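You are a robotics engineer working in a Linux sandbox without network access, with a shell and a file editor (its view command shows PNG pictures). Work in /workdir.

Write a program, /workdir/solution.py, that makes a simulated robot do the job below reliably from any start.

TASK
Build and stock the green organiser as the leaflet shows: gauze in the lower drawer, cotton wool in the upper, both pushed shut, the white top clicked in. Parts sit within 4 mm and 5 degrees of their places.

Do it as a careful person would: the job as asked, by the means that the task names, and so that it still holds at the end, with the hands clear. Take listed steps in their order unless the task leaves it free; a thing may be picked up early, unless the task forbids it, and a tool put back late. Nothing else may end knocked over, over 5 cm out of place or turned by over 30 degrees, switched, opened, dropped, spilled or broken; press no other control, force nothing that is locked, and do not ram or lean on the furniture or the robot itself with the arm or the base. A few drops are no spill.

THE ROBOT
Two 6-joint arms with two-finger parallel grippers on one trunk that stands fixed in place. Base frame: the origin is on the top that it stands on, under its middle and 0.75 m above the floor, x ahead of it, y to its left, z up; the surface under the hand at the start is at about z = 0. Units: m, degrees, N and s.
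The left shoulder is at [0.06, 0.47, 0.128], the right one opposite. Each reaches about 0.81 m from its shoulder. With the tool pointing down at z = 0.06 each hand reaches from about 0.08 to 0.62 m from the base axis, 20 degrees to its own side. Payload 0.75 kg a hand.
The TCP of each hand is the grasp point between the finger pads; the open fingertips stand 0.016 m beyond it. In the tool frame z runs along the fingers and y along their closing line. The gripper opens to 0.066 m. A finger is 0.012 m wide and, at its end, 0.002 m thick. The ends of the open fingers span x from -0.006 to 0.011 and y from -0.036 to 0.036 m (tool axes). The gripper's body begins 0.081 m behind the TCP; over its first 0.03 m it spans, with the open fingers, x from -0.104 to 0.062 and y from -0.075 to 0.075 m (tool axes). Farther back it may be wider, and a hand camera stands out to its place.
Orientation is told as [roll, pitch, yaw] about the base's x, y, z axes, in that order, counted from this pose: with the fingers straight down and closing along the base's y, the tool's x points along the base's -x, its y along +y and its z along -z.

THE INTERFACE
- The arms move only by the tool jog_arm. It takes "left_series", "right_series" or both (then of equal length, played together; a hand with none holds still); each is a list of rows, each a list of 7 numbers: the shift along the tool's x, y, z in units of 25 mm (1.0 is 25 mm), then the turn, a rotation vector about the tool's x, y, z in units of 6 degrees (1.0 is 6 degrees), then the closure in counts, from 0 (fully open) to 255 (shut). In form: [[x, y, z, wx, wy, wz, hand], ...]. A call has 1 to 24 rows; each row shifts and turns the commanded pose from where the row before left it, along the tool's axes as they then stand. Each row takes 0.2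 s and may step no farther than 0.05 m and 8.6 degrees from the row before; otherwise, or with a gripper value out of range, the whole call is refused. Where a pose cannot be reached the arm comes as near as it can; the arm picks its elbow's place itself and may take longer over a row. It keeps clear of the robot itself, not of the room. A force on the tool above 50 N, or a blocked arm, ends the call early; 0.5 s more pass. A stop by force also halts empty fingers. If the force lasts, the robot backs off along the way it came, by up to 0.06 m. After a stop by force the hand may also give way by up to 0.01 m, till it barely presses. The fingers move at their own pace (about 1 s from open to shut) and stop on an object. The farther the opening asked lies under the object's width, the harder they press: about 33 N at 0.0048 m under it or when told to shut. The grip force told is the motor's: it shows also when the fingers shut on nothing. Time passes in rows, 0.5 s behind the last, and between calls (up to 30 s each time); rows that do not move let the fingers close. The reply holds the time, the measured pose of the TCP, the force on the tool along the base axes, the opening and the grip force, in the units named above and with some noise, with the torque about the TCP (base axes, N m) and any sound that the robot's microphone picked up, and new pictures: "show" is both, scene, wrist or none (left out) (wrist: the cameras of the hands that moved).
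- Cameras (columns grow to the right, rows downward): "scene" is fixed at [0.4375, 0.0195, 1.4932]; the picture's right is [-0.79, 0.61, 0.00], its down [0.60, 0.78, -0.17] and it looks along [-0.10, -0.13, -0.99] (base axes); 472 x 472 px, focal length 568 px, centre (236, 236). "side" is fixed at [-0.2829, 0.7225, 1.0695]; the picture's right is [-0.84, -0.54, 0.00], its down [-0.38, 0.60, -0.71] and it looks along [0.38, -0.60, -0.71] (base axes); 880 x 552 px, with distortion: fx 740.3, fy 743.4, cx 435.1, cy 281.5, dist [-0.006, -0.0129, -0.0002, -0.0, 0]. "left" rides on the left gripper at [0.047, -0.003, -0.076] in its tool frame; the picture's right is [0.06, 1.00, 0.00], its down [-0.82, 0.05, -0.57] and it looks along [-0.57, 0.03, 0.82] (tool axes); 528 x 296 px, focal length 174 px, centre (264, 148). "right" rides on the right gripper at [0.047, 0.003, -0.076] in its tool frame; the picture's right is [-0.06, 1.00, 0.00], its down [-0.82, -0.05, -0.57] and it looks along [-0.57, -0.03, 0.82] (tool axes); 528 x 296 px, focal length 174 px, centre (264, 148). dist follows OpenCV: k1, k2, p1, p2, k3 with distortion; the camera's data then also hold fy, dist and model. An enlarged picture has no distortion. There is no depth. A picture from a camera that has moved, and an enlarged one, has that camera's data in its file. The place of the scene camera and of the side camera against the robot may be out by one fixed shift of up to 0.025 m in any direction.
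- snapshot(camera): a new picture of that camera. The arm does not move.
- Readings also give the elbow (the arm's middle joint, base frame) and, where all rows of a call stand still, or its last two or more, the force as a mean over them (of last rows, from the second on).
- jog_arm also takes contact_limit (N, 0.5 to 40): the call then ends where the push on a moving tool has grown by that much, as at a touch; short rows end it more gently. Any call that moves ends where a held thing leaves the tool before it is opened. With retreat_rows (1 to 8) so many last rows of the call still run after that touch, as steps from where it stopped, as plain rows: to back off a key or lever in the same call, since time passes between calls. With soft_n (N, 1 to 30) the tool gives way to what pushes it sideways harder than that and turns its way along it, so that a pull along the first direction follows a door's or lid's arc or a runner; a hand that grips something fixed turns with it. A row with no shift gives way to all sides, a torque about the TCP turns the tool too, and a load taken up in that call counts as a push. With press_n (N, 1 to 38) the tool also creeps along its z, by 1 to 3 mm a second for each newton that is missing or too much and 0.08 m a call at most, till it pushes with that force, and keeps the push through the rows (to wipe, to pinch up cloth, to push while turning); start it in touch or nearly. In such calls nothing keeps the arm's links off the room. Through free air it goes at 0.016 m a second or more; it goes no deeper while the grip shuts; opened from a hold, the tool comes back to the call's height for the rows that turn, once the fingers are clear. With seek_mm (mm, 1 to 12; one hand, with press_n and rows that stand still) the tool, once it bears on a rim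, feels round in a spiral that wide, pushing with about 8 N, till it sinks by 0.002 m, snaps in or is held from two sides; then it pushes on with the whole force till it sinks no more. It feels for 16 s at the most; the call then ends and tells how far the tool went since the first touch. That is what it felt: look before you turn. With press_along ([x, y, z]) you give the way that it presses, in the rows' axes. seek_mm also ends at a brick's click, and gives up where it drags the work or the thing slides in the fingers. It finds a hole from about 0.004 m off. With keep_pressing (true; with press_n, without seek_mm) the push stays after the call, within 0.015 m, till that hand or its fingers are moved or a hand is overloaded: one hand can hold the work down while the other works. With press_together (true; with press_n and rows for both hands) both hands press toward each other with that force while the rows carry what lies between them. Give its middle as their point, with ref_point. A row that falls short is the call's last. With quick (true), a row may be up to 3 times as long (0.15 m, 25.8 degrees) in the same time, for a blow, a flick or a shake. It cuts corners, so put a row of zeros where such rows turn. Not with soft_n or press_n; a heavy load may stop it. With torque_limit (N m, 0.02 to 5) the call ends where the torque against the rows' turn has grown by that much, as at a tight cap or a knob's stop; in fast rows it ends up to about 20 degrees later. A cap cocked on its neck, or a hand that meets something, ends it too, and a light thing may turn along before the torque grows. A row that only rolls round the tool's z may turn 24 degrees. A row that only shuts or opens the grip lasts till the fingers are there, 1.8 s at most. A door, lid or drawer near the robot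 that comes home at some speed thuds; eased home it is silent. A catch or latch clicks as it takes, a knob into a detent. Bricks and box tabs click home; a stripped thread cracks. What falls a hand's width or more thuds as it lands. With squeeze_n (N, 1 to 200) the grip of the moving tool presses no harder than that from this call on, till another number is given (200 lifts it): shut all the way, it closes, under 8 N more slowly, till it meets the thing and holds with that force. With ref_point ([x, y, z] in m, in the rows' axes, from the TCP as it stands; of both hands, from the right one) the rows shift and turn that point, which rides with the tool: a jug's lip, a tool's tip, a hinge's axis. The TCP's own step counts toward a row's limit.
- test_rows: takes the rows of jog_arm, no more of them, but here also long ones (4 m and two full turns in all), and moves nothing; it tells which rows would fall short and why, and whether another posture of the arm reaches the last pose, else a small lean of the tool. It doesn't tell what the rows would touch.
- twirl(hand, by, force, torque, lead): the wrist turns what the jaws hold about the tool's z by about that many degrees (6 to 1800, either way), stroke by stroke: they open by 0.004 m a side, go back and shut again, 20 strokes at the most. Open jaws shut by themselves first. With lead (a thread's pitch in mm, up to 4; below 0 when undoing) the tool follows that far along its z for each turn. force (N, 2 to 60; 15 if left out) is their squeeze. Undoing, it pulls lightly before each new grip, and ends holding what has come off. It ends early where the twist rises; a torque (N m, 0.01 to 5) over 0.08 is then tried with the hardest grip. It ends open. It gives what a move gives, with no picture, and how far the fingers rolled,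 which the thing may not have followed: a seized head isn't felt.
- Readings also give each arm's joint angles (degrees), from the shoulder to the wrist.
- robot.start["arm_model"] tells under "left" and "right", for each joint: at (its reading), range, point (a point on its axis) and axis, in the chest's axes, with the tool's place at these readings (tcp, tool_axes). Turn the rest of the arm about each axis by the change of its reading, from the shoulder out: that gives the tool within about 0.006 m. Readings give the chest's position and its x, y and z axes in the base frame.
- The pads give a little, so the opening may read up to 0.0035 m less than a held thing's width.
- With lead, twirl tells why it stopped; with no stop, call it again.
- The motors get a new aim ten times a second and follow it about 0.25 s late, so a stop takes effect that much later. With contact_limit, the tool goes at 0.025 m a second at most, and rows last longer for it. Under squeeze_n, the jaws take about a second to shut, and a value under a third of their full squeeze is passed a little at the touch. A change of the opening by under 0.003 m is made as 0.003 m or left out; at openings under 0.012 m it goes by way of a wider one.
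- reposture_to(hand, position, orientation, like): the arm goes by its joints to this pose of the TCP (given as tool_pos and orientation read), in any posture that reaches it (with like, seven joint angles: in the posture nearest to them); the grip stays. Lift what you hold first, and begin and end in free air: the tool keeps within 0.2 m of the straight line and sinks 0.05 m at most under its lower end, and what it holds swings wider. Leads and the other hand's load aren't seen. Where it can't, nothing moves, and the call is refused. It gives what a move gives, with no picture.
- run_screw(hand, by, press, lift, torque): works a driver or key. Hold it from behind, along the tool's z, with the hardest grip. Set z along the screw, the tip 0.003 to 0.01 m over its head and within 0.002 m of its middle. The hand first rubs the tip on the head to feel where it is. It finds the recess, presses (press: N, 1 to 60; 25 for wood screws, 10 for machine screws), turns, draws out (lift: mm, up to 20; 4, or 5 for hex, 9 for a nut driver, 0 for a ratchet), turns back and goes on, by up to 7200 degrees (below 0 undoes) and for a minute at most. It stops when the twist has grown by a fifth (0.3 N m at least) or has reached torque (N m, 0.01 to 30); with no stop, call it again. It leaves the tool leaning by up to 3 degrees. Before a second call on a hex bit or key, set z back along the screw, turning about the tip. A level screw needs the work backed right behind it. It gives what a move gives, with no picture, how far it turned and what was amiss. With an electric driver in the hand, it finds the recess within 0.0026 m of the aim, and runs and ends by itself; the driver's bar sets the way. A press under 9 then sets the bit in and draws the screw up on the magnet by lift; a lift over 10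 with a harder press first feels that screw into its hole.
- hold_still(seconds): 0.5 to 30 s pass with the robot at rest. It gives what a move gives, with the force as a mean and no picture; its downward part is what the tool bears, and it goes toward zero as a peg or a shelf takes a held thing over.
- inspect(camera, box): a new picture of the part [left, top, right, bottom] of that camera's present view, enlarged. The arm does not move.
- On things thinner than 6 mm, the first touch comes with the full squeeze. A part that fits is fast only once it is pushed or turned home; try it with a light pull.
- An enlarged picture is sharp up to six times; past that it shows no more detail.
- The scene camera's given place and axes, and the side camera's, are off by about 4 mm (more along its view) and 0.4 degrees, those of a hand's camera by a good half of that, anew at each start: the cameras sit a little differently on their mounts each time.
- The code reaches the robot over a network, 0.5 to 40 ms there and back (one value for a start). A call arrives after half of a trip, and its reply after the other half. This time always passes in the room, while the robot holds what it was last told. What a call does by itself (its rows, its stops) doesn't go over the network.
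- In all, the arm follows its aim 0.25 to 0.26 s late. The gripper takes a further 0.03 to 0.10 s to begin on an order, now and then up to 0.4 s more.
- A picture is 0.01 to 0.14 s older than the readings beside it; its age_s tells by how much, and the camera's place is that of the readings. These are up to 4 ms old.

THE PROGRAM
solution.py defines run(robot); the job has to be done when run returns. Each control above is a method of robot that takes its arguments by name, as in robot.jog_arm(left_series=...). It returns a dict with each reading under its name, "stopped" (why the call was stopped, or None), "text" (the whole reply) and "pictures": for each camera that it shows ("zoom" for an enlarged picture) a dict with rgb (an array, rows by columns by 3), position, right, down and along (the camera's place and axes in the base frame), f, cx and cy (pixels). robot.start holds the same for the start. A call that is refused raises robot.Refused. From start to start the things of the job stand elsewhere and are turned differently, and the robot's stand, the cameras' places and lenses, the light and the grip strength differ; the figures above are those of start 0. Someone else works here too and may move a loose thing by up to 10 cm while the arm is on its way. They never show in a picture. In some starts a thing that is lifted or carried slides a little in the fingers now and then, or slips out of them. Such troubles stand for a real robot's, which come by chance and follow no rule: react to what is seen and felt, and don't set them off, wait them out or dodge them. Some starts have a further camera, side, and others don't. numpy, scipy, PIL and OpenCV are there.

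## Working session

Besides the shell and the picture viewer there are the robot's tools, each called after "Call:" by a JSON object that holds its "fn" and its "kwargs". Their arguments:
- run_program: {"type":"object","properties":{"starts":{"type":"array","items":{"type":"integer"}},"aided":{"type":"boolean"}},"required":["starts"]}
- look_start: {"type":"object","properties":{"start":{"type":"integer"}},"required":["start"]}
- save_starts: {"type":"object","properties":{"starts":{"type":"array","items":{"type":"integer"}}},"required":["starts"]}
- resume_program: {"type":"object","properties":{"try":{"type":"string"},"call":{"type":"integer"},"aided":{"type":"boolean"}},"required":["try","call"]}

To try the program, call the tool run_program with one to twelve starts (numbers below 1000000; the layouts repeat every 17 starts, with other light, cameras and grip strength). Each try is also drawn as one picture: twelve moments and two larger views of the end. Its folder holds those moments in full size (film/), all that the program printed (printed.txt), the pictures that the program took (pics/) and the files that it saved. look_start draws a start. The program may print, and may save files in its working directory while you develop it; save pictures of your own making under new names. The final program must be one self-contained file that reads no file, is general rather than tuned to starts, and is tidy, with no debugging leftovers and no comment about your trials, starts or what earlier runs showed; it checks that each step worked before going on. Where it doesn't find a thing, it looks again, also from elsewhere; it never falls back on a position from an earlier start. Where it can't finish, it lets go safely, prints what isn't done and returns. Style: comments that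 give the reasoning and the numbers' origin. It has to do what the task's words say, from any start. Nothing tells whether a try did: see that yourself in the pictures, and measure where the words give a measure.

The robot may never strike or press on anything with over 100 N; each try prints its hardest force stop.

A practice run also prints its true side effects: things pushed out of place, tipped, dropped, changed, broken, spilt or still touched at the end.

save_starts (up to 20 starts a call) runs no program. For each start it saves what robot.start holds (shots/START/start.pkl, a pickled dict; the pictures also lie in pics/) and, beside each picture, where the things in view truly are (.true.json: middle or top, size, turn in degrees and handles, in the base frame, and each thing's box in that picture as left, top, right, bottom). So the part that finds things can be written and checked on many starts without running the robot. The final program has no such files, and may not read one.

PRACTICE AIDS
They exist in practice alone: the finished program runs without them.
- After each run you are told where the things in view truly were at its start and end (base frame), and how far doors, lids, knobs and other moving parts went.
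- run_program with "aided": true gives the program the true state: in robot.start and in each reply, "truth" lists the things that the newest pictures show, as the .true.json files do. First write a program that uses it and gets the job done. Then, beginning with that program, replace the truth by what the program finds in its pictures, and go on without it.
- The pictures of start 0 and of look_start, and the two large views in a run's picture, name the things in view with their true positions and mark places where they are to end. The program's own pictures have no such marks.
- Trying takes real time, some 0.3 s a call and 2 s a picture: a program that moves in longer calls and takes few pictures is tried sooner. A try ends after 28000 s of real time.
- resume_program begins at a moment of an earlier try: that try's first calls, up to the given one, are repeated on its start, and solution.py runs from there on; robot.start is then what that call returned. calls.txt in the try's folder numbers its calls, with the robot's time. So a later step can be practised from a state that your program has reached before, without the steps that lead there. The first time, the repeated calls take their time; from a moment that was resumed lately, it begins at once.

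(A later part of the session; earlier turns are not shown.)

```bash
cd /workdir && cat src/g_arm.py src/h_bench.py
```

```text
# --------------------------------------------------------------------------------------
# Moving an arm. Postures and poses are the true ones, that is, the readings plus the joints' offsets.
# --------------------------------------------------------------------------------------

ROW_TIME, MAX_ROWS = 0.2, 23   # a call's 24th row is kept for settling
ROW_UNITS = np.repeat([25 * MM, 6 * DEG], 3)
FULL_OPENING = 66 * MM
EMPTY = 0.7 * MM         # the thinnest wall reads more than twice this in the grip
FRICTION = np.array([0.12, 0.62, 0.45, 0.03, 0.2, 0.2]) * DEG   # how far each joint trails its aim
STIFFNESS = np.array([43, 265, 227, 78, 37, 10])                # N m per radian by which a joint is held off its aim
SCATTER = 0.12 * DEG     # a joint sticks and slips, so each of its moves ends about this far off
FREE = 14 * MM           # room kept on the way through open air


@dataclass
class Hand:
    opening: float = FULL_OPENING
    load: Thing = None
    grip: np.ndarray = None       # the load's pose in the tool frame


class Arm:
    def __init__(self, bench, name):
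        self.bench, self.name = bench, name
        start = bench.robot.start
        self.chain = Chain(start["arm_model"][name], np.array(start["chest position"]))
        self.hand, self.closure = Hand(), 0
        self.offsets = np.zeros(6)
        self.take_readings(start)
        self.given_mount = inverse(self.read_tool) @ given_camera(start["pictures"][name])
        self.mount = self.given_mount
        self.berth = 15 * MM      # till the offsets are known
        self.forget_command()

    def take_readings(self, reply):
        roll, pitch, yaw = np.radians(reply[self.name + "_orientation"])
        self.read_tool = pose(reply[self.name + "_tool_pos"], rot(EZ * yaw) @ rot(EY * pitch) @ rot(EX * roll)) @ DOWN
        self.hand.opening = max(reply[self.name + "_gripper_width"], 0.0)
        load = self.hand.load
        if load and self.hand.opening < EMPTY:
            self.hand.load = None
            self.bench.lose(load)
        elif load:
            load.pose = self.tool @ self.hand.grip

    def forget_command(self):
        """At the start and after a stop, the robot's aim is about where the tool is."""
        self.command, self.droop = self.read_tool, np.zeros(6)

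    @property
    def joints(self):
        return self.chain.joints(self.read_tool) + self.offsets

    @property
    def tool(self):
        return self.chain.tool(self.joints)

    @property
    def other(self):
        return next(arm for arm in self.bench.arms if arm is not self)

    def strain(self, q):
        return strain(q - self.offsets)

    # ---- room

    def parts(self, postures, hand):
        upper, fore, tool = self.chain.frames(np.atleast_2d(postures))
        parts = [(UPPER_ARM, upper), (FOREARM, fore), (OUTRIGGER, tool), (PALM, tool), (fingers(round(hand.opening / MM)), tool)]
        return parts + ([(hand.load.solids, tool @ hand.grip)] if hand.load else [])

    def bodies(self, postures=None, hand=None, berth=0.0):
        parts = self.parts(self.joints if postures is None else postures, hand or Hand(self.hand.opening))
        return [Body(solids, T, berth + self.berth) for solids, poses in parts for T in poses]

    def obstacles(self):
        return self.bench.bodies() + self.other.bodies(berth=6 * MM)

    def clearance(self, postures, hand, obstacles, enough=FREE):
        """For each posture, the least room around the arm and its load, up to `enough`."""
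        parts = self.parts(postures, hand)
        least = FOREARM.gaps(OUTRIGGER, inverse(parts[1][1]) @ parts[2][1], 1 * MM) + enough - 1 * MM
        for body in obstacles:
            if body is not hand.load:
                back, berth = inverse(body.pose), body.berth + self.berth
                for solids, poses in parts[1:] if body.solids is PEDESTAL else parts:
                    least = np.minimum(least, body.solids.gaps(solids, back @ poses, enough + berth) - berth)
        return least

    def is_free(self, postures, obstacles, hand=None):
        return self.clearance(postures, hand or self.hand, obstacles) > FREE - 0.1 * MM

    # ---- rows

    def jog(self, rows, **options):
        reply = self.bench.call("jog_arm", **{self.name + "_series": rows}, **options)
        if reply["stopped"]:
            self.forget_command()
        return reply

    def follow(self, postures, in_air=True):
        """One row for each posture and one to settle. Each joint's aim leads it by its friction and droop."""
        here, side, rows = self.joints, np.zeros(6), []
        trust = np.where(np.abs(postures[-1] - here) > 4 * DEG, 0.7, 0.3)
        for q in (*postures, postures[-1]):
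            moves = np.abs(q - here) > 0.04 * DEG
            here, side = np.where(moves, q, here), np.where(moves, np.sign(q - here), side)
            aim = self.chain.tool(here - self.offsets + self.droop + side * FRICTION)
            rows.append([*map(float, numbers(inverse(self.command) @ aim) / ROW_UNITS), self.closure])
            self.command = aim
        reply = self.jog(rows)
        if reply["stopped"]:
            raise Setback(f"the {self.name} arm was stopped ({reply['stopped']})")
        if in_air:
            self.droop += trust * np.abs(side) * np.clip(here - self.joints, -1.5 * DEG, 1.5 * DEG)
        return reply

    def swing(self, goal):
        """Straight through joint space, easing in and out."""
        start = self.joints
        tools = self.chain.tool(np.linspace(start, goal, 11))
        pace = np.max([np.divide(gap(a, b), (34 * MM, 6 * DEG)) for a, b in zip(tools, tools[1:])]) * 10
        calls = math.ceil(pace / (MAX_ROWS - 3) + 1e-9)
        for end in np.linspace(start, goal, calls + 1)[1:]:
            rows = np.arange(math.ceil(pace / calls) + 2)
            speed = np.minimum(np.minimum(rows + 1, rows[::-1] + 1), 3)
            self.follow(self.joints + np.outer(np.cumsum(speed) / speed.sum(), end - self.joints))

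    def line(self, start, goal, step, turn_step=4 * DEG):
        distance, angle = gap(start, goal)
        count = max(1, math.ceil(max(distance / step, angle / turn_step)))
        return self.chain.joints(np.array([between(start, goal, (k + 1) / count) for k in range(count)]))

    def glide(self, *goals, speed=0.06, in_air=True):
        """The tool goes along straight lines."""
        postures = np.vstack([self.line(a, b, speed * ROW_TIME) for a, b in zip((self.tool, *goals), goals)])
        for part in np.array_split(postures, math.ceil(len(postures) / MAX_ROWS)):
            self.follow(part, in_air)

    def steer(self, goal, points, gauge):
        """Corrects till the points (tool frame) are where the goal has them, by as few joints as will do.
        The gauge is a matrix that turns a miss into parts of what is allowed."""
        def misses(q):
            return ((apply(goal, points) - apply(self.chain.tool(q), points)) @ gauge).ravel()

        for _ in range(5):
            here, miss = self.joints, misses(self.joints)
            if np.abs(miss).max() < 1:
                return
            if sweep(here, self.chain.joints(goal)) > 12 * MM:
                self.glide(goal)
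                continue
            rates = np.transpose([(miss - misses(here + 1e-4 * axis)) / 1e-4 for axis in np.eye(6)])
            choices = []
            for used in itertools.product((1, 0), repeat=6):
                change = np.linalg.lstsq(rates * used, miss, rcond=1e-3)[0]
                choices.append((norm(miss - rates @ change) ** 2 + norm(rates * used * SCATTER) ** 2, change))
            change = min(choices, key=lambda choice: choice[0])[1]
            if not change.any():
                return
            self.follow([here + change])

    def press(self, force):
        """Leans the fingertips on what they touch and eases off again. Each joint's aim is moved by just
        what gives its share of the force, so that nothing is pushed sideways."""
        here = self.joints
        tips = apply_each(self.chain.tool(here + 1e-4 * np.eye(6)), TIP * EZ[None])[:, 0]
        torques = (tips - apply(self.tool, TIP * EZ)) @ force / 1e-4
        return self.follow(here + np.outer(np.r_[0.1:1:8j, 1, 1, 1:0:5j], torques / STIFFNESS), in_air=False)

    @contextmanager
    def venture(self):
        """Whatever is done within, a setback brings the tool straight back to where it is now."""
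        start = self.tool
        try:
            yield
        except Setback:
            self.glide(start, speed=0.03, in_air=False)
            raise

    def set_opening(self, opening, **options):
        closure = round(255 * (1 - min(opening / FULL_OPENING, 1)))
        if closure != self.closure:
            self.closure = closure
            self.jog([[0.0] * 6 + [closure]], **options)

    # ---- routes

    def stations(self, count):
        """Random easy postures with the hand above the clutter."""
        random = self.bench.random
        places = random.uniform((-0.1, -0.5, CLUTTER + 0.04), (0.5, 0.75, 0.38), (count, 3))
        q = self.chain.joints(np.array([pose(p, rot(np.r_[random.normal(0, 0.35, 2), 0]) @ rot(EZ * random.uniform(-4, 4))) @ DOWN
                                        for p in places]))
        return q[self.strain(q) < 1]

    def route(self, goal):
        """Postures to swing through; if it can, it leads over the clutter, which may have been moved."""
        start, obstacles, random = self.joints, self.obstacles(), self.bench.random
        ends = list(zip((start, goal), self.clearance([start, goal], self.hand, obstacles)))

        def roomy(q):   # near a tight end, less room will do
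            need = np.min([room - 1.5 * MM + 0.06 * sweep(q, end) for end, room in ends], 0).clip(max=FREE - 0.1 * MM)
            return self.clearance(q, self.hand, obstacles) >= need

        def passes(a, b):
            q = np.linspace(a, b, 3 + int(sweep(a, b) / (12 * MM)))
            return all(roomy(q[k::3]).all() for k in range(3))

        def raised(q):
            lowest = min(apply(poses[0], solids.corners)[:, 2].min() for solids, poses in self.parts(q, self.hand)[2:])
            for rise in np.arange(self.bench.table + CLUTTER + FREE - lowest, 10 * MM, -30 * MM):
                higher = self.chain.joints(shift(z=rise) @ self.chain.tool(q))
                if self.strain(higher) < np.inf and passes(q, higher):
                    return [q, higher]
            return [q]

        if sweep(start, goal) < 0.1 and passes(start, goal):
            return [goal]
        out, home = raised(start), raised(goal)
        if passes(out[-1], home[-1]):
            return out[1:] + home[::-1]

        # Two trees of routes grow from the ends, till one station is reached from both.
        trees = [[out, out[:1]], [home, home[:1]]]
        for _ in range(4):
            tips = np.array([routes[k][-1] for routes in trees for k in random.integers(len(routes), size=60)])
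            nudges = np.array([pose(step) for step in random.normal(0, 0.06, (len(tips), 3))])
            stations = np.vstack([self.stations(300), self.chain.joints(nudges @ self.chain.tool(tips)),
                                  random.normal(np.vstack([tips, np.linspace(out[-1], home[-1], 80)]), 14 * DEG)])
            stations = stations[self.strain(stations) < np.inf]
            for station in sorted(stations[roomy(stations)], key=lambda q: sweep(q, out[-1]) + sweep(q, home[-1])):
                reached = []
                for routes in trees:
                    nearest = sorted(routes, key=lambda route: sweep(route[-1], station) + 0.03 * len(route))[:2]
                    longer = list(itertools.islice((route + [station] for route in nearest if passes(route[-1], station)), 1))
                    routes += longer
                    reached += longer
                if len(reached) == 2:
                    rest, short = reached[0][1:] + reached[1][-2::-1], [start]
                    while rest:
                        k = next((k for k in range(len(rest) - 1, 0, -1) if passes(short[-1], rest[k])), 0)
                        short, rest = short + [rest[k]], rest[k + 1:]
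                    return short[1:]
        raise Setback(f"no free way for the {self.name} arm")

    def travel(self, goal):
        if sweep(goal, self.joints) > 2 * MM:
            for q in self.route(goal):
                self.swing(q)

    def travel_to_any(self, postures, reserved=()):
        """Goes to the first of the postures that is free, also of the reserved bodies, and within reach."""
        obstacles = self.obstacles() + list(reserved)
        free = (q for q in postures if self.strain(q) < np.inf and self.is_free(q, obstacles)[0])
        for q in itertools.islice(free, 3):
            try:
                return self.travel(q)
            except Setback:
                continue
        raise Setback(f"no free place for the {self.name} arm")

    def give_way(self, reserved):
        """Leaves the reserved bodies' space, if it can with 50 mm to spare."""
        if not self.is_free(self.joints, reserved)[0]:
            stations = self.stations(800)
            room = self.clearance(stations, self.hand, reserved, 50 * MM)
            self.travel_to_any(stations[np.argsort(sweep(stations, self.joints) - 10 * room)], reserved)

    def viewpoints(self, target, distances, slants, count=800):
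        """Postures that put the target into the upper half of the picture, which the fingers leave clear."""
        random = self.bench.random
        tools = [pose(target) @ turn(EZ, random.uniform(-math.pi, math.pi)) @ turn(EY, random.uniform(*slants) * DEG)
                 @ shift(z=random.uniform(*distances)) @ DOWN @ turn(EZ, random.uniform(-math.pi, math.pi))
                 @ turn(EX, -18 * DEG) @ inverse(self.mount) for _ in range(count)]
        q = self.chain.joints(np.array(tools))
        return q[self.strain(q) < 1]


# --------------------------------------------------------------------------------------
# The robot, its cameras and what it knows of the bench
# --------------------------------------------------------------------------------------

class Bench:
    def __init__(self, robot):
        self.robot = robot
        self.random = np.random.default_rng(0)
        self.arms = [Arm(self, "left"), Arm(self, "right")]
        self.lenses = {name: View(robot.start["pictures"][name]) for name in ("scene", "left", "right")}
        self.things, self.fixtures, self.boards = [], [], []
        self.unseen = []          # space in which things may stand that are not yet found
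        self.fitted = []          # the things that sit in the shell
        self.lost = []            # the things whose place is not known
        self.shell, self.table = Thing("shell", SHELL, pose(), 1.08), 0.0

    @property
    def loose(self):
        return [thing for thing in self.things if thing is not self.shell and thing not in self.fitted]

    def holds(self, thing):
        return any(arm.hand.load is thing for arm in self.arms)

    def free_arm(self, point):
        return min(self.arms, key=lambda arm: (bool(arm.hand.load), norm(arm.chain.shoulder - point)))

    def lose(self, thing):
        if thing in self.things and not self.holds(thing):
            self.things.remove(thing)
            self.lost.append(thing)

    def move_shell(self, T):
        motion = T @ inverse(self.shell.pose)
        for thing in (self.shell, *self.fitted):
            thing.pose = motion @ thing.pose

    def call(self, control, **arguments):
        reply = getattr(self.robot, control)(**arguments)
        for arm in self.arms:
            arm.take_readings(reply)
        return reply

    def furnish(self, workplace, berth):
        self.fixtures = [Body(TABLE, shift(z=self.table)), Body(MAST, pose(), 5 * MM)]
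        self.fixtures += [Body(PEDESTAL, pose(arm.chain.shoulder)) for arm in self.arms]
        self.fixtures += [Body(solids, workplace, berth) for solids in FURNITURE]

    def bodies(self, but=None):
        return [body for body in self.fixtures + self.boards + self.unseen + self.things if body is not but]

    def screens(self, eye=None):
        """What may hide things from an arm's camera, or else from the scene camera."""
        arms = [arm.bodies(berth=3 * MM) for arm in self.arms if arm is not eye]
        own = [Body(fingers(round(eye.hand.opening / MM)), eye.tool, 1 * MM + eye.berth / 5)] if eye else []
        return self.things + [Body(body.solids, body.pose) for body in self.fixtures[1:]] + sum(arms, own)

    def look(self, eye, points=None, margin=0.0):
        """A view from an arm's camera or the scene camera, enlarged to show the points with a margin."""
        name = eye.name if eye else "scene"
        lens = self.lenses[name].but(camera=eye.tool @ eye.mount) if eye else self.lenses[name]
        low, high = np.zeros(2), lens.size
        if points is not None:
            spread = np.concatenate([points + margin * way for way in np.vstack([np.eye(3), -np.eye(3)])])
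            pixels = lens.pixels(spread).clip(0, lens.size)
            span = lens.size * max(1 / 6, *(np.ptp(pixels, axis=0) / lens.size))   # sharp up to six times
            low = ((pixels.min(0) + pixels.max(0) - span) / 2).clip(0, lens.size - span)
            high = low + span
        picture = self.robot.inspect(camera=name, box=[round(float(v)) for v in (*low, *high)])["pictures"]["zoom"]
        if eye:
            eye.read_tool = given_camera(picture) @ inverse(eye.given_mount)   # finer than the readings
        return View(picture, eye.tool @ eye.mount if eye else lens.camera, self.screens(eye))


def adjust(bench, sightings):
    """Finds the joints' offsets, the cameras' mounts and the shell's pose and size that explain all
    sightings of the shell, each given as (arm, joint readings, camera, fit). Returns their misfits."""
    shell = bench.shell

    def unpack(x):
        return (shell.pose @ level(*x[:4]), shell.scale * (1 + x[4]),
                {arm: (v[:6], arm.given_mount @ small(v[6:])) for arm, v in zip(bench.arms, x[5:].reshape(2, 12))})

    # Beyond the fit's own doubt, the arms' bending is left unexplained, most of it up and down.
    weights = [inverse(np.linalg.cholesky((fit.covariance + doubt((0.5, 0.5, 1.2), 0.12))[:6, :6])) for *_, fit in sightings]
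    spread = np.r_[0.05, 0.05, 0.05, 0.2, 0.03, np.tile(np.repeat([2 * DEG, 2 * DEG, 3 * MM, 0.4 * DEG], 3), 2)]

    def residuals(x):
        T, scale, arms = unpack(x)
        rows = []
        for (arm, readings, camera, fit), weight in zip(sightings, weights):
            offsets, mount = arms[arm]
            seen = scaled(inverse(camera) @ fit.pose, scale / fit.scale)   # one picture cannot tell size from distance
            rows.append(weight @ numbers(inverse(arm.chain.tool(readings + offsets) @ mount @ seen) @ T))
        return np.concatenate(rows + [x / spread])

    result = least_squares(residuals, np.zeros(len(spread)), x_scale=spread, loss="soft_l1", f_scale=3.0)
    T, scale, arms = unpack(result.x)
    shell.__init__(shell.name, shell.shape, T, scale)
    bench.table = T[2, 3]
    for arm, (offsets, mount) in arms.items():
        arm.offsets, arm.mount = offsets, mount
    return np.abs(result.fun[:6 * len(sightings)]).reshape(-1, 6).max(1)


def calibrate(bench):
    """Each arm looks at the shell from postures that differ as much as they can."""
    shell, sightings = bench.shell, []
    bench.unseen = [Body(ANYWHERE, shift(z=bench.table))]
    for arm in bench.arms:
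        postures = arm.viewpoints(shell.centre, (0.2, 0.32), (0, 42))
        postures = postures[arm.is_free(postures, bench.bodies())]
        chosen = [min(postures, key=lambda q: sweep(q, arm.joints))]
        while len(chosen) < 7:
            chosen.append(max(postures, key=lambda q: min(norm((q - c) / postures.std(0)) for c in chosen)))
        arm.other.give_way(arm.bodies(chosen, berth=6 * MM))
        while chosen:
            chosen.sort(key=lambda q: -sweep(q, arm.joints))
            arm.travel(chosen.pop())
            known = sum(sighting[0] is arm for sighting in sightings)
            view = bench.look(arm, shell.corners, 10 * MM if known > 1 else 40 * MM)
            fit = locate(view, shell, doubt(20, 5), 60, shell.yawed(5, 5), (0.92, 0.96, 1, 1.04, 1.08))
            if fit.match > 0.45:
                sightings.append((arm, arm.joints - arm.offsets, view.camera, fit))
                adjust(bench, sightings)
        arm.berth = 0.0
    return sightings
```

```bash
cd /workdir && cat src/i_watch.py src/k_survey.py
```

```text
# --------------------------------------------------------------------------------------
# Looking closely
# --------------------------------------------------------------------------------------

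def vantage(arm, things, points, gauge, slants, screens, reserved=()):
    """Brings an arm's camera to where the things' edges tell most about the places of the points."""
    lens, obstacles = arm.bench.lenses[arm.name], arm.bench.bodies() + list(reserved)
    postures = [arm.joints]
    for distances, angles in (((0.19, 0.3), slants), ((0.22, 0.42), slants), ((0.2, 0.42), (10, 70))):
        if len(postures) < 30:
            more = arm.viewpoints(points.mean(0), distances, angles, 1500)[:250]
            postures += list(more[arm.is_free(more, obstacles, Hand())][:50])

    def cost(q):
        tool = arm.chain.tool(q)
        view = lens.but(camera=tool @ arm.mount, screens=[*screens, *things, Body(fingers(66), tool, 3 * MM)])
        variance = 0.0
        for thing in things:
            seen = view.without(thing).edges(thing.shape, thing.pose, thing.scale)
            weight, motion = edge_motion(view, thing.shape, thing.pose, thing.scale, *seen)
            covariance = inverse((motion.T * weight) @ motion * 4 + inverse(doubt(5, 3, 0.003)))[:6, :6]
            for point in points:
                rates = gauge.T @ adjoint(pose(-point) @ thing.pose)[:3]
                variance += np.trace(rates @ covariance @ rates.T)
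        return math.log(variance) / 2 + 0.3 * arm.strain(q) + 0.4 * math.sqrt(sweep(q, arm.joints))

    postures = sorted(postures, key=cost)[:10]
    if not reserved:
        arm.other.give_way(arm.bodies(postures[0], Hand(), 10 * MM))
    arm.travel_to_any(postures, reserved)
    arm.set_opening(FULL_OPENING)


def examine(bench, thing, T):
    """Tells whether a lost thing is at about that pose, and if so notes it exactly, tilt included."""
    shell, guess = bench.shell, thing.placed(T)
    arm = bench.free_arm(guess.centre)
    try:
        vantage(arm, [guess], guess.corners, np.eye(3), (15, 45), bench.bodies())
    except Setback:
        return False
    view = bench.look(arm, guess.corners, 25 * MM)
    if thing in bench.fitted:
        bench.move_shell(locate(view, shell, doubt(3, 0.6), 30).pose)
        guess = thing
    covariance = doubt((10, 10, 5), (0.3, 0.3, 6) if thing is shell else (5, 5, 6), about=thing.solids.middle)
    # From afar, a drawer's two ends may be mistaken for each other.
    guesses = [guess.placed(guess.pose @ turned) for turned in HALF_TURNS[:1 + (thing.shape is DRAWER)]]
    fit = max((locate(view, guess, covariance, 50, guess.yawed(6, 6), (0.96, 1, 1.04)) for guess in guesses), key=lambda fit: fit.evidence)
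    if fit.match < 0.42:
        return False
    if thing is shell:
        bench.move_shell(fit.pose)
    thing.pose = fit.pose
    bench.lost.remove(thing)
    bench.things.append(thing)
    return True


class Watch:
    """Measures a thing against the shell while an arm puts it in. The other arm's camera sees both from
    the side. Poses are kept as the working arm has them; what the two arms differ by is found as well."""

    def __init__(self, job, place, postures, points, gauge):
        """The view is chosen for the thing at `place` and the arm in the first of its postures."""
        arm, thing = job.arm, job.thing
        self.bench, self.arm, self.thing, self.play = job.bench, arm, thing, job.play
        self.site, self.error = pose(apply(place, points).mean(0)), np.eye(4)
        vantage(arm.other, [thing.placed(place), self.bench.shell], apply(place, points), gauge, job.slants,
                self.bench.bodies(but=thing) + arm.bodies(postures[0]), arm.bodies([arm.joints, *postures], arm.hand, 15 * MM))

    def doubts(self, body):
        """How far off a body is as a rule, how far if it has been pushed or has slid, and variants for that case."""
        arm = self.arm
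        if body is self.bench.shell:
            return doubt((3, 3, 2), (0.4, 0.4, 1.2))[:6, :6], doubt((20, 20, 0), (0, 0, 5))[:6, :6], body.yawed(9, 3)
        if body is not arm.hand.load:
            usual, jump = (doubt(*spread, about=body.solids.middle)[:6, :6] for spread in self.play)
            return usual, jump, body.yawed(10, 5)
        carry = adjoint(inverse(arm.hand.grip))   # between the pads it can slide and swivel, but hardly anything else
        usual, jump = (carry @ doubt(*spread)[:6, :6] @ carry.T for spread in (((3, 1, 3), (2, 3, 1.5)), ((10, 0, 10), (2, 15, 0))))
        return usual, jump, swivelled(body.pose, arm.tool[:3, 3], arm.tool[:3, 1], range(-25, 26, 5))

    def measure(self, shell_only=False):
        bench, arm, thing, shell = self.bench, self.arm, self.thing, self.bench.shell
        bodies = [shell] if shell_only else [shell, thing]
        scope = shell.corners if shell_only else np.vstack([thing.corners, shell.centre])
        side, own = bench.look(arm.other, scope, 30 * MM), bench.look(arm, scope, 30 * MM)
        camera, side.camera = side.camera, self.error @ side.camera
        spread = block_diag(self.doubts(shell)[0], self.doubts(thing)[0], doubt(3, 0.8)[:6, :6])

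        def attempt(view, body, spread, *search):
            rates = np.hstack([adjoint(inverse(body.pose) @ shell.pose) * (body not in bench.loose), np.eye(6) * (body is thing),
                               -adjoint(inverse(body.pose) @ self.site) * (view is side)])
            expected = rates @ spread @ rates.T
            growth = 0.2 * MM / norm(body.solids.high - body.solids.low)   # the model's sizes are that good
            fit = locate(view, body, block_diag(expected, growth ** 2), *search)
            gain = spread @ rates.T @ inverse(expected)
            return fit, gain, spread - gain @ (expected - fit.covariance[:6, :6]) @ gain.T

        for body in bodies:
            seen = False
            for view in sorted((side, own), key=lambda view: -len(view.without(body).edges(body.shape, body.pose, body.scale)[0])):
                fit, gain, left = attempt(view, body, spread)
                if not seen and fit.match < 0.75 and fit.evidence < 200:
                    _, jump, variants = self.doubts(body)
                    wider = spread + block_diag(jump * (body is shell), jump * (body is thing), 0 * jump)
                    far = attempt(view, body, wider, 60, variants, (0.95, 1, 1.05))
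                    if far[0].evidence > 1.2 * fit.evidence + 5:
                        fit, gain, left = far
                if fit.match > 0.42 and fit.support > (12 if seen or body is thing else 60):
                    seen, spread = True, left
                    steps = (gain @ numbers(inverse(body.pose) @ fit.pose)).reshape(3, 6)
                    bench.move_shell(shell.pose @ small(steps[0]))
                    thing.pose = thing.pose @ small(steps[1])
                    self.error = self.site @ small(steps[2]) @ inverse(self.site) @ self.error
                    side.camera = self.error @ camera
            if not seen:
                bench.lose(body)
                raise Setback(f"the {body.name} is not where it should be")
        if arm.hand.load and not shell_only:
            arm.hand.grip = inverse(arm.tool) @ thing.pose


# --------------------------------------------------------------------------------------
# Finding things
# --------------------------------------------------------------------------------------

NEARBY = grid((-6 * MM, 6 * MM), (-6 * MM, 6 * MM), 2 * MM)


class Overview:
    """A whole picture, as maps that speak for (above 0) or against an edge or a colour.
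    They say nothing where a known body hides the given height."""

    PAD = 300

    def __init__(self, view, height):
        self.view, self.colours = view, colour_maps(view)
        cells = np.dstack(np.meshgrid(*(np.arange(1.5, side, 4) for side in view.size)))
        self.clear = cv2.resize(view.shows(view.at_height(cells, height), 0).astype(np.float32), tuple(view.size))
        edges = (edge_maps(view, 1.6) / 0.4).clip(0, 1)   # so that a pale thing's edges count as much as any
        maps = (np.dstack([edges, *self.colours.values()]) - 0.5) * self.clear[..., None]
        self.maps = np.pad(np.moveaxis(maps, -1, 0).copy(), [(0, 0)] + [(self.PAD, self.PAD)] * 2)
        self.wide = view.but(centre=view.centre + self.PAD, size=view.size + 2 * self.PAD, screens=[])

    def slide(self, thing, T, shifts):
        """The thing's best likeness (-1 to 1) at any of the shifts from a pose, and the pose that has it."""
        def some(index, count):
            return index[::len(index) // count + 1]

        def agreement(pixels, channels):
            cells = pixels.round().astype(int) @ strides + channels * self.maps[0].size
            return self.maps.take(slides[:, None] + cells, mode="clip").sum(1) / max(len(cells), 1)

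        shape, wide = thing.shape, self.wide
        middle, strides = thing.placed(T).centre, (1, wide.size[0])
        slides = (wide.pixels(middle + shifts) - wide.pixels(middle)).round().astype(int) @ strides
        index, pixels, normals = wide.edges(shape, T, thing.scale)
        sharp = some(np.flatnonzero(shape.weight[index] > 0.5), 150)
        colours = [agreement(some(spots, 60), 8 + list(self.colours).index(name)) for name, spots in wide.skin(shape, T, thing.scale)] or [0]
        likeness = agreement(pixels[sharp], direction_of(normals[sharp])) + (np.mean(colours, 0) + np.min(colours, 0)) / 2
        return likeness.max(), pose(shifts[likeness.argmax()]) @ T

    def best(self, thing, poses, shifts):
        return max((self.slide(thing, T, shifts) for T in poses), key=lambda item: item[0])

    def spot(self, thing, table):
        """The likeliest few poses of a thing that rests anywhere on the table, with their likeness."""
        view, shape = self.view, thing.shape
        height = view.camera[2, 3] - table
        size = round(norm(shape.high - shape.low) * view.f / height)
        hint = np.min([ndimage.maximum_filter(ndimage.uniform_filter(self.colours[name] * self.clear, 5), size // 2)
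                       for name in set(shape.colours) & set(self.colours)], axis=0)
        places = grid(*WORK_AREA, 6 * MM) + (table + BOARD * MM / 2) * EZ
        places = places[view.but(screens=[]).shows(places)]
        places = places[sample(hint, view.pixels(places + shape.middle[2] * EZ)) > 0.4]
        patches = places[:, :2] // (height / 5) @ (1, 100)   # within a patch the shape looks much the same
        found = []
        for patch, rest in itertools.product(np.unique(patches), RESTS[shape]):
            anchor = places[patches == patch].mean(0)
            count = math.ceil(np.ptp(apply(rest, shape.corners)[:, :2], axis=0).max() / (9 * MM))   # misses no corner by over 7 mm
            found += [self.slide(thing, level(*anchor, k * math.pi / count) @ scaled(rest, thing.scale), places[patches == patch] - anchor)
                      for k in range(2 * count)]
        chosen = []
        for _, T in sorted(found, key=lambda item: -item[0]):
            if len(chosen) < 10 and all(np.abs(thing.placed(T).corners - other.corners).max() > 40 * MM for other in chosen):
                chosen.append(thing.placed(T))
        return sorted((self.best(thing, other.yawed(4, 2), NEARBY) for other in chosen), key=lambda item: -item[0])[:3]


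def find_workplace(bench, view, berth):
    workplace = Thing("workplace", WORKPLACE, level(0.2, -0.5, bench.table, 0), 1.0)   # the shelf is to the robot's right
    around = grid((-0.18, 0.18), (-0.18, 0.18), 6 * MM)
    workplace.pose = Overview(view, bench.table).best(workplace, workplace.yawed(16, 1), around)[1]
    bench.furnish(locate(view, workplace, doubt((8, 8, 2), (0.2, 0.2, 1), about=workplace.solids.middle)).pose, berth)


def first_look(bench):
    """Roughly where the shell and the furniture are; the scene camera may be 25 mm out."""
    view = bench.look(None)
    find_workplace(bench, view, 25 * MM)
    bench.unseen = [Body(ANYWHERE, pose())]
    clear_view(bench)
    spotted = Overview(bench.look(None), bench.table).spot(bench.shell, bench.table)
    if not spotted:
        raise Setback("the shell is not in sight")
    guesses = [bench.shell.placed(T) for _, T in spotted]
    view = bench.look(None, guesses[0].corners, 30 * MM)
    fit = max((locate(view, guess, doubt((10, 10, 1), (0.3, 0.3, 3), 0.05), 20, depths=(0.92, 0.96, 1, 1.04, 1.08)) for guess in guesses),
              key=lambda fit: fit.evidence)
    bench.shell.__init__(bench.shell.name, SHELL, fit.pose, fit.scale)
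    bench.things = [bench.shell]


def align_scene_camera(bench):
    """The arms now know where the shell is, which tells by how much the scene camera is out."""
    clear_view(bench)
    shell, lens = bench.shell, bench.lenses["scene"]
    fit = locate(bench.look(None, shell.corners, 40 * MM), shell, doubt(15, 0.6), 60, depths=(0.98, 1, 1.02))
    lens.camera = pose(shell.centre - shell.placed(fit.pose).centre) @ lens.camera
    find_workplace(bench, bench.look(None).but(screens=sum((arm.bodies() for arm in bench.arms), [shell])), 5 * MM)


def clear_view(bench):
    """Swings each arm to where it hides the least of the table from the scene camera."""
    places = grid((0.15, 0.65), (-0.6, 0.45), 30 * MM)
    for arm in bench.arms:
        def cost(q):
            return 0.02 * sweep(q, arm.joints) - bench.lenses["scene"].but(screens=arm.bodies(q)).shows(places).mean()

        arm.travel_to_any(sorted([arm.joints, *arm.stations(500)], key=cost))


def outlooks(bench):
    """Whole pictures of the table: from the scene camera, then from the hands at one place after another."""
    clear_view(bench)
    yield bench.look(None)
    for target in ((0.45, -0.48), (0.45, 0.3), (0.55, -0.1), (0.22, -0.35), (0.2, 0.2), (0.2, -0.05)):
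        target = np.array([*target, bench.table])
        arm = bench.free_arm(target)
        postures = sorted(arm.viewpoints(target, (0.3, 0.42), (0, 50)), key=lambda q: -arm.chain.tool(q)[2, 3])
        with suppress(Setback):
            arm.travel_to_any(postures)
            arm.set_opening(FULL_OPENING)
            yield bench.look(arm)


def search(bench):
    """Looks for the lost things. What looks like one from afar is examined from near by."""
    bench.unseen = [Body(ANYWHERE, shift(z=bench.table))]
    for strictness in (1.0, 0.6):
        for view in outlooks(bench):
            for thing in list(bench.lost):
                # Others may lie in the shell or on the rack, but the shell must not be taken for a drawer.
                overview = Overview(view, bench.table + (1 if thing.shape is DRAWER else 14) * MM)
                for likeness, T in overview.spot(thing, bench.table):
                    if likeness > strictness * LIKENESS.get(thing.shape, 0.55) and examine(bench, thing, T):
                        view.screens.append(thing)
                        break
            if not bench.lost:
                return


def roll_call(bench):
    """Sees whether all things are still where they were, and finds those that are not."""
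    bench.call("hold_still", seconds=1.0)   # fingers that have lost a thing take that long to shut
    view = bench.look(None)
    for thing in (bench.shell, *bench.loose):
        if thing in bench.things and not bench.holds(thing):
            overview = Overview(view.without(thing), thing.centre[2])
            shown = overview.view.shows(apply(thing.pose, thing.shape.skin * thing.scale)).mean()
            if shown > 0.5 and overview.slide(thing, thing.pose, NEARBY)[0] < 0.6 * shown * LIKENESS.get(thing.shape, 0):
                bench.lose(thing)
    try:
        for thing in list(bench.lost):
            if thing in bench.fitted:
                examine(bench, thing, thing.pose)
        if bench.lost:
            bench.fitted = [thing for thing in bench.fitted if thing not in bench.lost]
            search(bench)
    finally:
        bench.unseen = []


def unpack(bench, rack):
    """Replaces the rack by its dividers, and notes the boards, which low fingers and drawers must keep off."""
    view = bench.look(None)
    places = grid(*WORK_AREA, 4 * MM) + (bench.table + BOARD * MM / 2) * EZ
    wood = sample(ndimage.minimum_filter(colour_maps(view)["wood"], 3), view.pixels(places)) > 0.8
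    places = places[wood & view.shows(places) & (rack.solids.distance(apply(inverse(rack.pose), places)) > 20 * MM)]
    places = places[np.linalg.norm(places - np.median(places, axis=0), axis=1) < 0.25]
    pegs = [box((-d.length / 2, d.length / 2), (-8, 8), (0, 12.5)) + (*d.racked, BOARD) for d in DIVIDERS]
    bench.boards = [Body(Solids([rack.solids.corner_sets[0], *np.multiply(pegs, MM * rack.scale)]), rack.pose)]
    if len(places) > 100:
        outline = cv2.boxPoints(cv2.minAreaRect(places[:, :2].astype(np.float32)))
        bench.boards.append(Body(Solids([prism(outline, (0, BOARD * MM * rack.scale))]), shift(z=bench.table)))
    dividers = [Thing(d.name, d.shape, rack.pose @ rack.at(*d.racked, BOARD), rack.scale) for d in DIVIDERS]
    bench.things = [thing for thing in bench.things if thing is not rack] + dividers
    return dividers
```

```bash
cd /workdir && cat src/m_jobs.py
```

```text
# --------------------------------------------------------------------------------------
# Taking a thing and putting it in its place
# --------------------------------------------------------------------------------------

LIFT = shift(z=26 * MM)          # clears the boards and the rack's pegs
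BACK = shift(z=-35 * MM)         # along the tool: takes the fingertips off what they held
SHUT_TIPS = box((-6 * MM, 6 * MM), (-2.4 * MM, 2.4 * MM), (TIP,))
FINGER_POINTS = box((-0.02, 0.02), (-0.02, 0.02), (0,))


def rate(arm, costs, tools, stages, enough=40):
    """Adds to each option's cost the strain and the tightness of its row of tool poses; infinite if it won't do.
    A stage is a slice of the rows, with the hand and the obstacles that it has to clear there.
    The options are tried in the order of their promise, till enough good ones are found."""
    rated = np.full(len(costs), np.inf)
    if not len(costs):
        return rated
    q = arm.chain.joints(np.array(tools))
    promise = costs + arm.strain(q).max(1)
    promise[np.abs(np.diff(q, axis=1)).max((1, 2)) > 60 * DEG] = np.inf
    order = np.argsort(promise)[:np.isfinite(promise).sum()]
    for first in range(0, len(order), 30):
        if np.isfinite(rated).sum() < enough:
            batch = order[first:first + 30]
            rated[batch] = promise[batch]
            for part, hand, obstacles in stages:
                room = arm.clearance(q[batch, part].reshape(-1, 6), hand, obstacles).reshape(len(batch), -1).min(1)
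                rated[batch] += np.where(room < 0.8 * MM, np.inf, 2 * (1 - room / FREE) ** 2)
    return rated


def cheapest(options):
    """The rest of the option whose first item, its cost, is least."""
    cost, *rest = min(options, key=lambda option: option[0], default=[np.inf])
    if cost == np.inf:
        raise Setback("no arm can get there")
    return rest


class Job:
    """Subclasses give the grasps and the ways. A way is a row of the thing's poses in the shell:
    in free air, hovering just before it enters, at the entrance, and on to where it is let go."""

    opening, release = 28 * MM, 16 * MM   # of the fingers, to take the thing and to let it go
    squeeze = 200                         # N; 200 is no limit
    thin = True                           # whether it is held by a thin wall
    turns = HALF_TURNS                    # that leave the thing as it is
    slants = (30, 58)                     # of the watching camera, in degrees from straight down
    allowed = (0.6, 0.6, 1.5)             # mm along the shell's axes by which the thing may miss before it enters
    play = ((3, 2), (9, 6))               # mm and degrees by which it settles when let go: as a rule, and at worst

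    def __init__(self, bench, thing):
        self.bench, self.shell, self.thing = bench, bench.shell, thing
        self.arm = self.grasp = self.way = self.watch = self.shell_corners = None

    # ---- planning

    def pinches(self, edge, depth, yaw=0, cost=0.0, tilts=range(-60, 61, 10), leans=(0,)):
        """Costs and tool poses (thing's frame) with the fingertips `depth` beyond a point of its upper edge.
        A tilt keeps the pads flat on the thing; a lean does not."""
        return [(cost + (tilt / 50) ** 2 + (lean / 7) ** 2, self.thing.at(*edge) @ turn(EZ, yaw * DEG) @ turn(EX, lean * DEG)
                 @ turn(EY, tilt * DEG) @ DOWN @ flip @ shift(z=depth - TIP)) for tilt in tilts for lean in leans for flip in HALF_TURNS]

    def settled(self, grasp):
        """A thin wall turns till it lies flat between the pads."""
        closing = grasp[:3, 1]
        return pose(grasp[:3, 3], rot(np.cross(closing, closing.round())) @ grasp[:3, :3]) if self.thin else grasp

    def leading_points(self):
        """The corners of what enters first (thing's frame)."""
        low, high = self.thing.solids.low, self.thing.solids.high
        return box((low[0], high[0]), (low[1], high[1]), (0, min(high[2], 25 * MM)))

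    def taking(self, arm, grasp):
        tool = self.thing.pose @ grasp
        depth = self.shell.corners[:, 2].max() - self.thing.corners[:, 2].min() if self.thing in self.bench.fitted else 0
        return [arm.chain.eased(tool @ BACK), tool, arm.chain.eased(shift(z=max(LIFT[2, 3], depth + 10 * MM)) @ tool)]

    def putting(self, arm, grasp, way):
        above = shift(z=max(0, self.shell.solids.high[2] + 18 * MM - way[0][2, 3])) @ way[0]
        tools = self.shell.pose @ np.array([above, *way]) @ grasp
        return [*map(arm.chain.eased, tools[:2]), *tools[2:], arm.chain.eased(tools[-1] @ BACK)]

    def open_ways(self, obstacles):
        near = [body for body in self.bench.loose + self.bench.boards if body in obstacles]
        return [(cost, np.array(way) @ symmetry) for cost, way in self.ways()
                if not any(meet(body, self.thing.placed(self.shell.pose @ T)) for body in near for T in way) for symmetry in self.turns]

    def options(self, arm, grasps, ways, obstacles):
        pairs = [(cost + more, grasp, way) for cost, grasp in grasps if cost < np.inf for more, way in ways]
        costs = rate(arm, [pair[0] for pair in pairs], [self.putting(arm, self.settled(grasp), way) for _, grasp, way in pairs],
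                     [(slice(None), Hand(self.release), obstacles)], 80)
        return [(cost, arm, *pair[1:]) for cost, pair in zip(costs, pairs)]

    def plan(self, ignored=()):
        """Chooses the arm, the grasp and the way. Returns the bodies that they will fill."""
        bench, thing = self.bench, self.thing
        table, *obstacles = [body for body in bench.bodies(but=thing) if body not in ignored]
        ways = self.open_ways(obstacles)
        # The pads should close along a level line, or they would tip the thing.
        costs, grasps = zip(*[(cost + 10 * (thing.pose @ grasp)[2, 1] ** 2, grasp) for cost, grasp in self.grasps()])
        options = []
        for arm in bench.arms:
            rated = rate(arm, costs, [self.taking(arm, grasp) for grasp in grasps],
                         [(slice(3), Hand(self.opening), obstacles), (slice(2), Hand(self.opening), [table, thing])], 150)
            options += self.options(arm, zip(rated, grasps), ways, [table, *obstacles])
        self.arm, self.grasp, self.way = cheapest(options)
        postures = self.arm.chain.joints(np.array(self.taking(self.arm, self.grasp) + self.putting(self.arm, self.settled(self.grasp), self.way)))
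        return self.arm.bodies(postures, Hand(self.opening)) + [thing.placed(self.shell.pose @ T) for T in self.way]

    def make_room(self):
        """Plans; if need be it first moves what is in the way, or brings the thing to where both arms reach."""
        try:
            self.plan()
        except Setback:
            others = [thing for thing in self.bench.loose if thing is not self.thing and thing.shape in HANDLING]
            try:
                needed = self.plan(ignored=others)
                movers = [thing for thing in others if any(meet(thing, body) for body in needed)]
            except Setback:
                needed, movers = [], [self.thing] * (self.thing.shape in HANDLING)
            for thing in movers:
                SetAside(HANDLING[thing.shape](self.bench, thing), needed).do()
            self.plan()

    # ---- taking

    def sight(self, reach):
        thing = self.thing
        view = self.bench.look(self.arm, thing.corners, 15 * MM)
        fit = locate(view, thing, doubt((4, 4, 2), (1, 1, 2), about=thing.solids.middle), reach)
        if fit.match < 0.35:
            self.bench.lose(thing)
            raise Setback(f"the {thing.name} is not where it was")
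        thing.pose = fit.pose

    def take(self):
        arm, thing = self.arm, self.thing
        above = [arm.chain.eased(thing.pose @ self.grasp @ shift(z=-back)) for back in (0.11, 0.085, 0.06, 0.035, 0)]
        above = arm.chain.joints(np.array(above))
        arm.other.give_way(arm.bodies(above, Hand(), 25 * MM))
        free = arm.is_free(above, arm.obstacles(), Hand()) & (arm.strain(above) < np.inf)
        if free[:3].any():
            arm.travel(above[free.argmax()])
            arm.set_opening(FULL_OPENING)
        else:
            arm.set_opening(self.opening)
            arm.travel(above[3])
        self.sight(30)
        arm.set_opening(self.opening)
        arm.glide(self.taking(arm, self.grasp)[0], speed=0.1)
        self.sight(0)
        before, goal, lifted = self.taking(arm, self.grasp)
        arm.steer(before, FINGER_POINTS, goal[:3, :3] / (3 * MM, 1.5 * MM, 5 * MM))
        with arm.venture():
            arm.glide(goal)
            arm.steer(goal, FINGER_POINTS, goal[:3, :3] / (2 * MM, 1 * MM, 1.5 * MM))
            arm.set_opening(0, squeeze_n=self.squeeze)
            if not (EMPTY < arm.hand.opening < 4.5 * MM if self.thin else arm.hand.opening > 14 * MM):
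                arm.set_opening(self.opening)
                raise Setback(f"the fingers did not shut on the {thing.name} alone")
        # The pads centre and square the thing; what the hand missed by in their plane stays.
        miss = numbers(inverse(goal) @ arm.tool) * (1, 0, 1, 0, 1, 0)
        arm.hand.load, arm.hand.grip = thing, inverse(self.settled(self.grasp) @ small(miss))
        if thing in self.bench.fitted:
            self.bench.fitted.remove(thing)
        arm.glide(lifted @ inverse(goal) @ arm.tool, speed=0.04)

    # ---- putting

    def tool_for(self, place):
        return self.shell.pose @ place @ inverse(self.arm.hand.grip)

    def misses(self, place, points=None):
        """By how much points of the thing (else the leading ones) miss a place, along the shell's axes."""
        points = self.leading_points() if points is None else points
        return apply(inverse(self.shell.pose) @ self.thing.pose, points) - apply(place, points)

    @property
    def gauge(self):
        return self.shell.pose[:3, :3] / self.allowed / MM

    def measure(self, shell_only=False):
        self.watch.measure(shell_only)
        if np.abs(self.shell.corners - self.shell_corners).max() > 18 * MM:
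            raise Setback("the shell has moved")

    def bring_over(self):
        """Chooses the way anew for the grip as it is, and takes the thing to above it. Returns the way's postures."""
        arm, obstacles = self.arm, self.bench.bodies(but=self.thing)
        _, grasp, self.way = cheapest(self.options(arm, [(0, inverse(arm.hand.grip))], self.open_ways(obstacles), obstacles))
        postures = arm.chain.joints(np.array(self.putting(arm, grasp, self.way)))
        arm.other.give_way(arm.bodies(postures, arm.hand, 15 * MM))
        arm.travel(postures[0])
        return postures

    def carry(self):
        postures = self.bring_over()
        self.shell_corners = self.shell.corners
        self.watch = Watch(self, self.shell.pose @ self.way[2], [postures[3], *postures], self.leading_points(), self.gauge)
        if sweep(*postures[:2]) > 10 * MM:
            self.measure(shell_only=True)
            self.arm.glide(self.arm.chain.eased(self.tool_for(self.way[0])), speed=0.1)
        self.measure()

    def steer_to(self, place, slack=1):
        self.arm.steer(self.tool_for(place), apply(self.arm.hand.grip, self.leading_points()), self.gauge / slack)

    def hover(self):
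        """Brings the thing to the second pose of its way, as the cameras see it."""
        place = self.way[1]
        for slack in (3, 1, 1):
            if np.abs(self.misses(place)).max() > 3 * MM:
                self.steer_to(place, slack)
                self.measure()
        self.steer_to(place)

    def advance(self, places):
        """Goes through the poses and tells whether the thing has followed. If it snags, it is stirred while it is pushed on."""
        across = unit(np.cross(places[-1][:3, 3] - self.way[1][:3, 3], EX))
        stirs = [pose(2 * MM * (math.cos(k * math.pi / 2) * EX + math.sin(k * math.pi / 2) * across)) @ places[-1] for k in range(7)]
        for path in (places, [*stirs, places[-1]]):
            self.arm.glide(*map(self.tool_for, path), speed=0.02, in_air=False)
            self.measure()
            if np.abs(self.misses(places[-1])).max() < 3.5 * MM:
                return True
        return False

    def enter(self, *steps):
        for _ in range(4):
            self.hover()
            before = self.arm.tool
            with self.arm.venture():
                if all(self.advance(places) for places in steps):
                    return
            self.arm.glide(before, speed=0.03, in_air=False)
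            self.measure()
        raise Setback(f"the {self.thing.name} does not go in")

    def let_go(self):
        arm = self.arm
        arm.hand.load = None
        arm.set_opening(self.release)
        arm.glide(arm.chain.eased(arm.tool @ BACK), in_air=False)

    def leave(self, place=None):
        if place is not None:
            self.arm.glide(self.tool_for(place), speed=0.04, in_air=False)
        self.let_go()
        self.bench.fitted.append(self.thing)

    def reach_for(self, point, stroke, lean):
        """Brings shut fingertips before a point (mm) of the thing, to push it by a stroke (shell's frame).
        The fingers had best point along `lean`. Returns the tool's pose at the touch."""
        bench, thing, axes = self.bench, self.thing, self.shell.pose[:3, :3]
        along, options = unit(axes @ stroke), []

        def tools(hand):
            touch = pose((thing.pose @ thing.at(*point))[:3, 3]) @ hand
            return [LIFT @ pose(-15 * MM * along) @ touch, pose(-8 * MM * along) @ touch, touch, pose(axes @ stroke) @ touch]

        costs, hands = [], []
        for tilt, bearing, spin in itertools.product(range(4, 61, 8), range(0, 360, 20), range(0, 360, 45)):
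            hand = turn(EZ, bearing * DEG) @ turn(EX, tilt * DEG) @ DOWN @ turn(EZ, spin * DEG)
            tips, aslant = apply(hand, SHUT_TIPS), math.acos(hand[:3, 2] @ unit(axes @ lean))
            if aslant < 45 * DEG and hand[:3, 2] @ along > 0.4:
                costs.append((aslant / (35 * DEG)) ** 2)
                hands.append(pose(-tips[tips @ along > (tips @ along).max() - 1 * MM].mean(0)) @ hand)
        stages = [(slice(4), Hand(0), bench.bodies(but=thing)), (slice(2), Hand(0), [thing])]
        for arm in bench.arms:
            options += zip(rate(arm, costs, [tools(hand) for hand in hands], stages), itertools.repeat(arm), hands)
        self.arm, hand = arm, _ = cheapest(options)
        postures = arm.chain.joints(np.array(tools(hand)))
        arm.other.give_way(arm.bodies(postures, Hand(0), 10 * MM))
        arm.set_opening(0, squeeze_n=200)
        arm.travel(postures[0])
        self.shell_corners = self.shell.corners
        self.watch = Watch(self, self.shell.pose @ self.home, [postures[2], *postures], thing.solids.bounds, np.eye(3))
        self.measure()
        _, before, touch, _ = tools(hand)
        arm.glide(before)
        arm.steer(before, [TIP * EZ], np.eye(3) / (2 * MM))
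        return touch

    # ---- the whole

    def offset(self):
        """How far the thing's corners lie from home at most, along each of the shell's axes (mm)."""
        return min((np.abs(self.misses(self.home @ T, self.thing.solids.bounds)).max(0) for T in self.turns), key=norm) / MM

    def is_home(self):
        return norm(self.offset()) < 3.2   # leaves some of the 4 mm for the cameras' error

    def needs_push(self):
        return False

    def do(self):
        bench, in_doubt = self.bench, True
        for _ in range(14):
            try:
                if in_doubt:
                    roll_call(bench)
                in_doubt = False
                if self.thing in bench.lost or self.shell in bench.lost:
                    break
                if bench.holds(self.thing):
                    self.put()
                elif self.is_home():
                    return
                elif self.needs_push():
                    self.push()
                else:
                    self.make_room()
                    self.take()
            except Setback as setback:
                print(f"{self.thing.name}: {setback}")
                in_doubt = True
        raise Setback(f"the {self.thing.name} could not be {'found' if self.thing in bench.lost else 'put in its place'}")
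```

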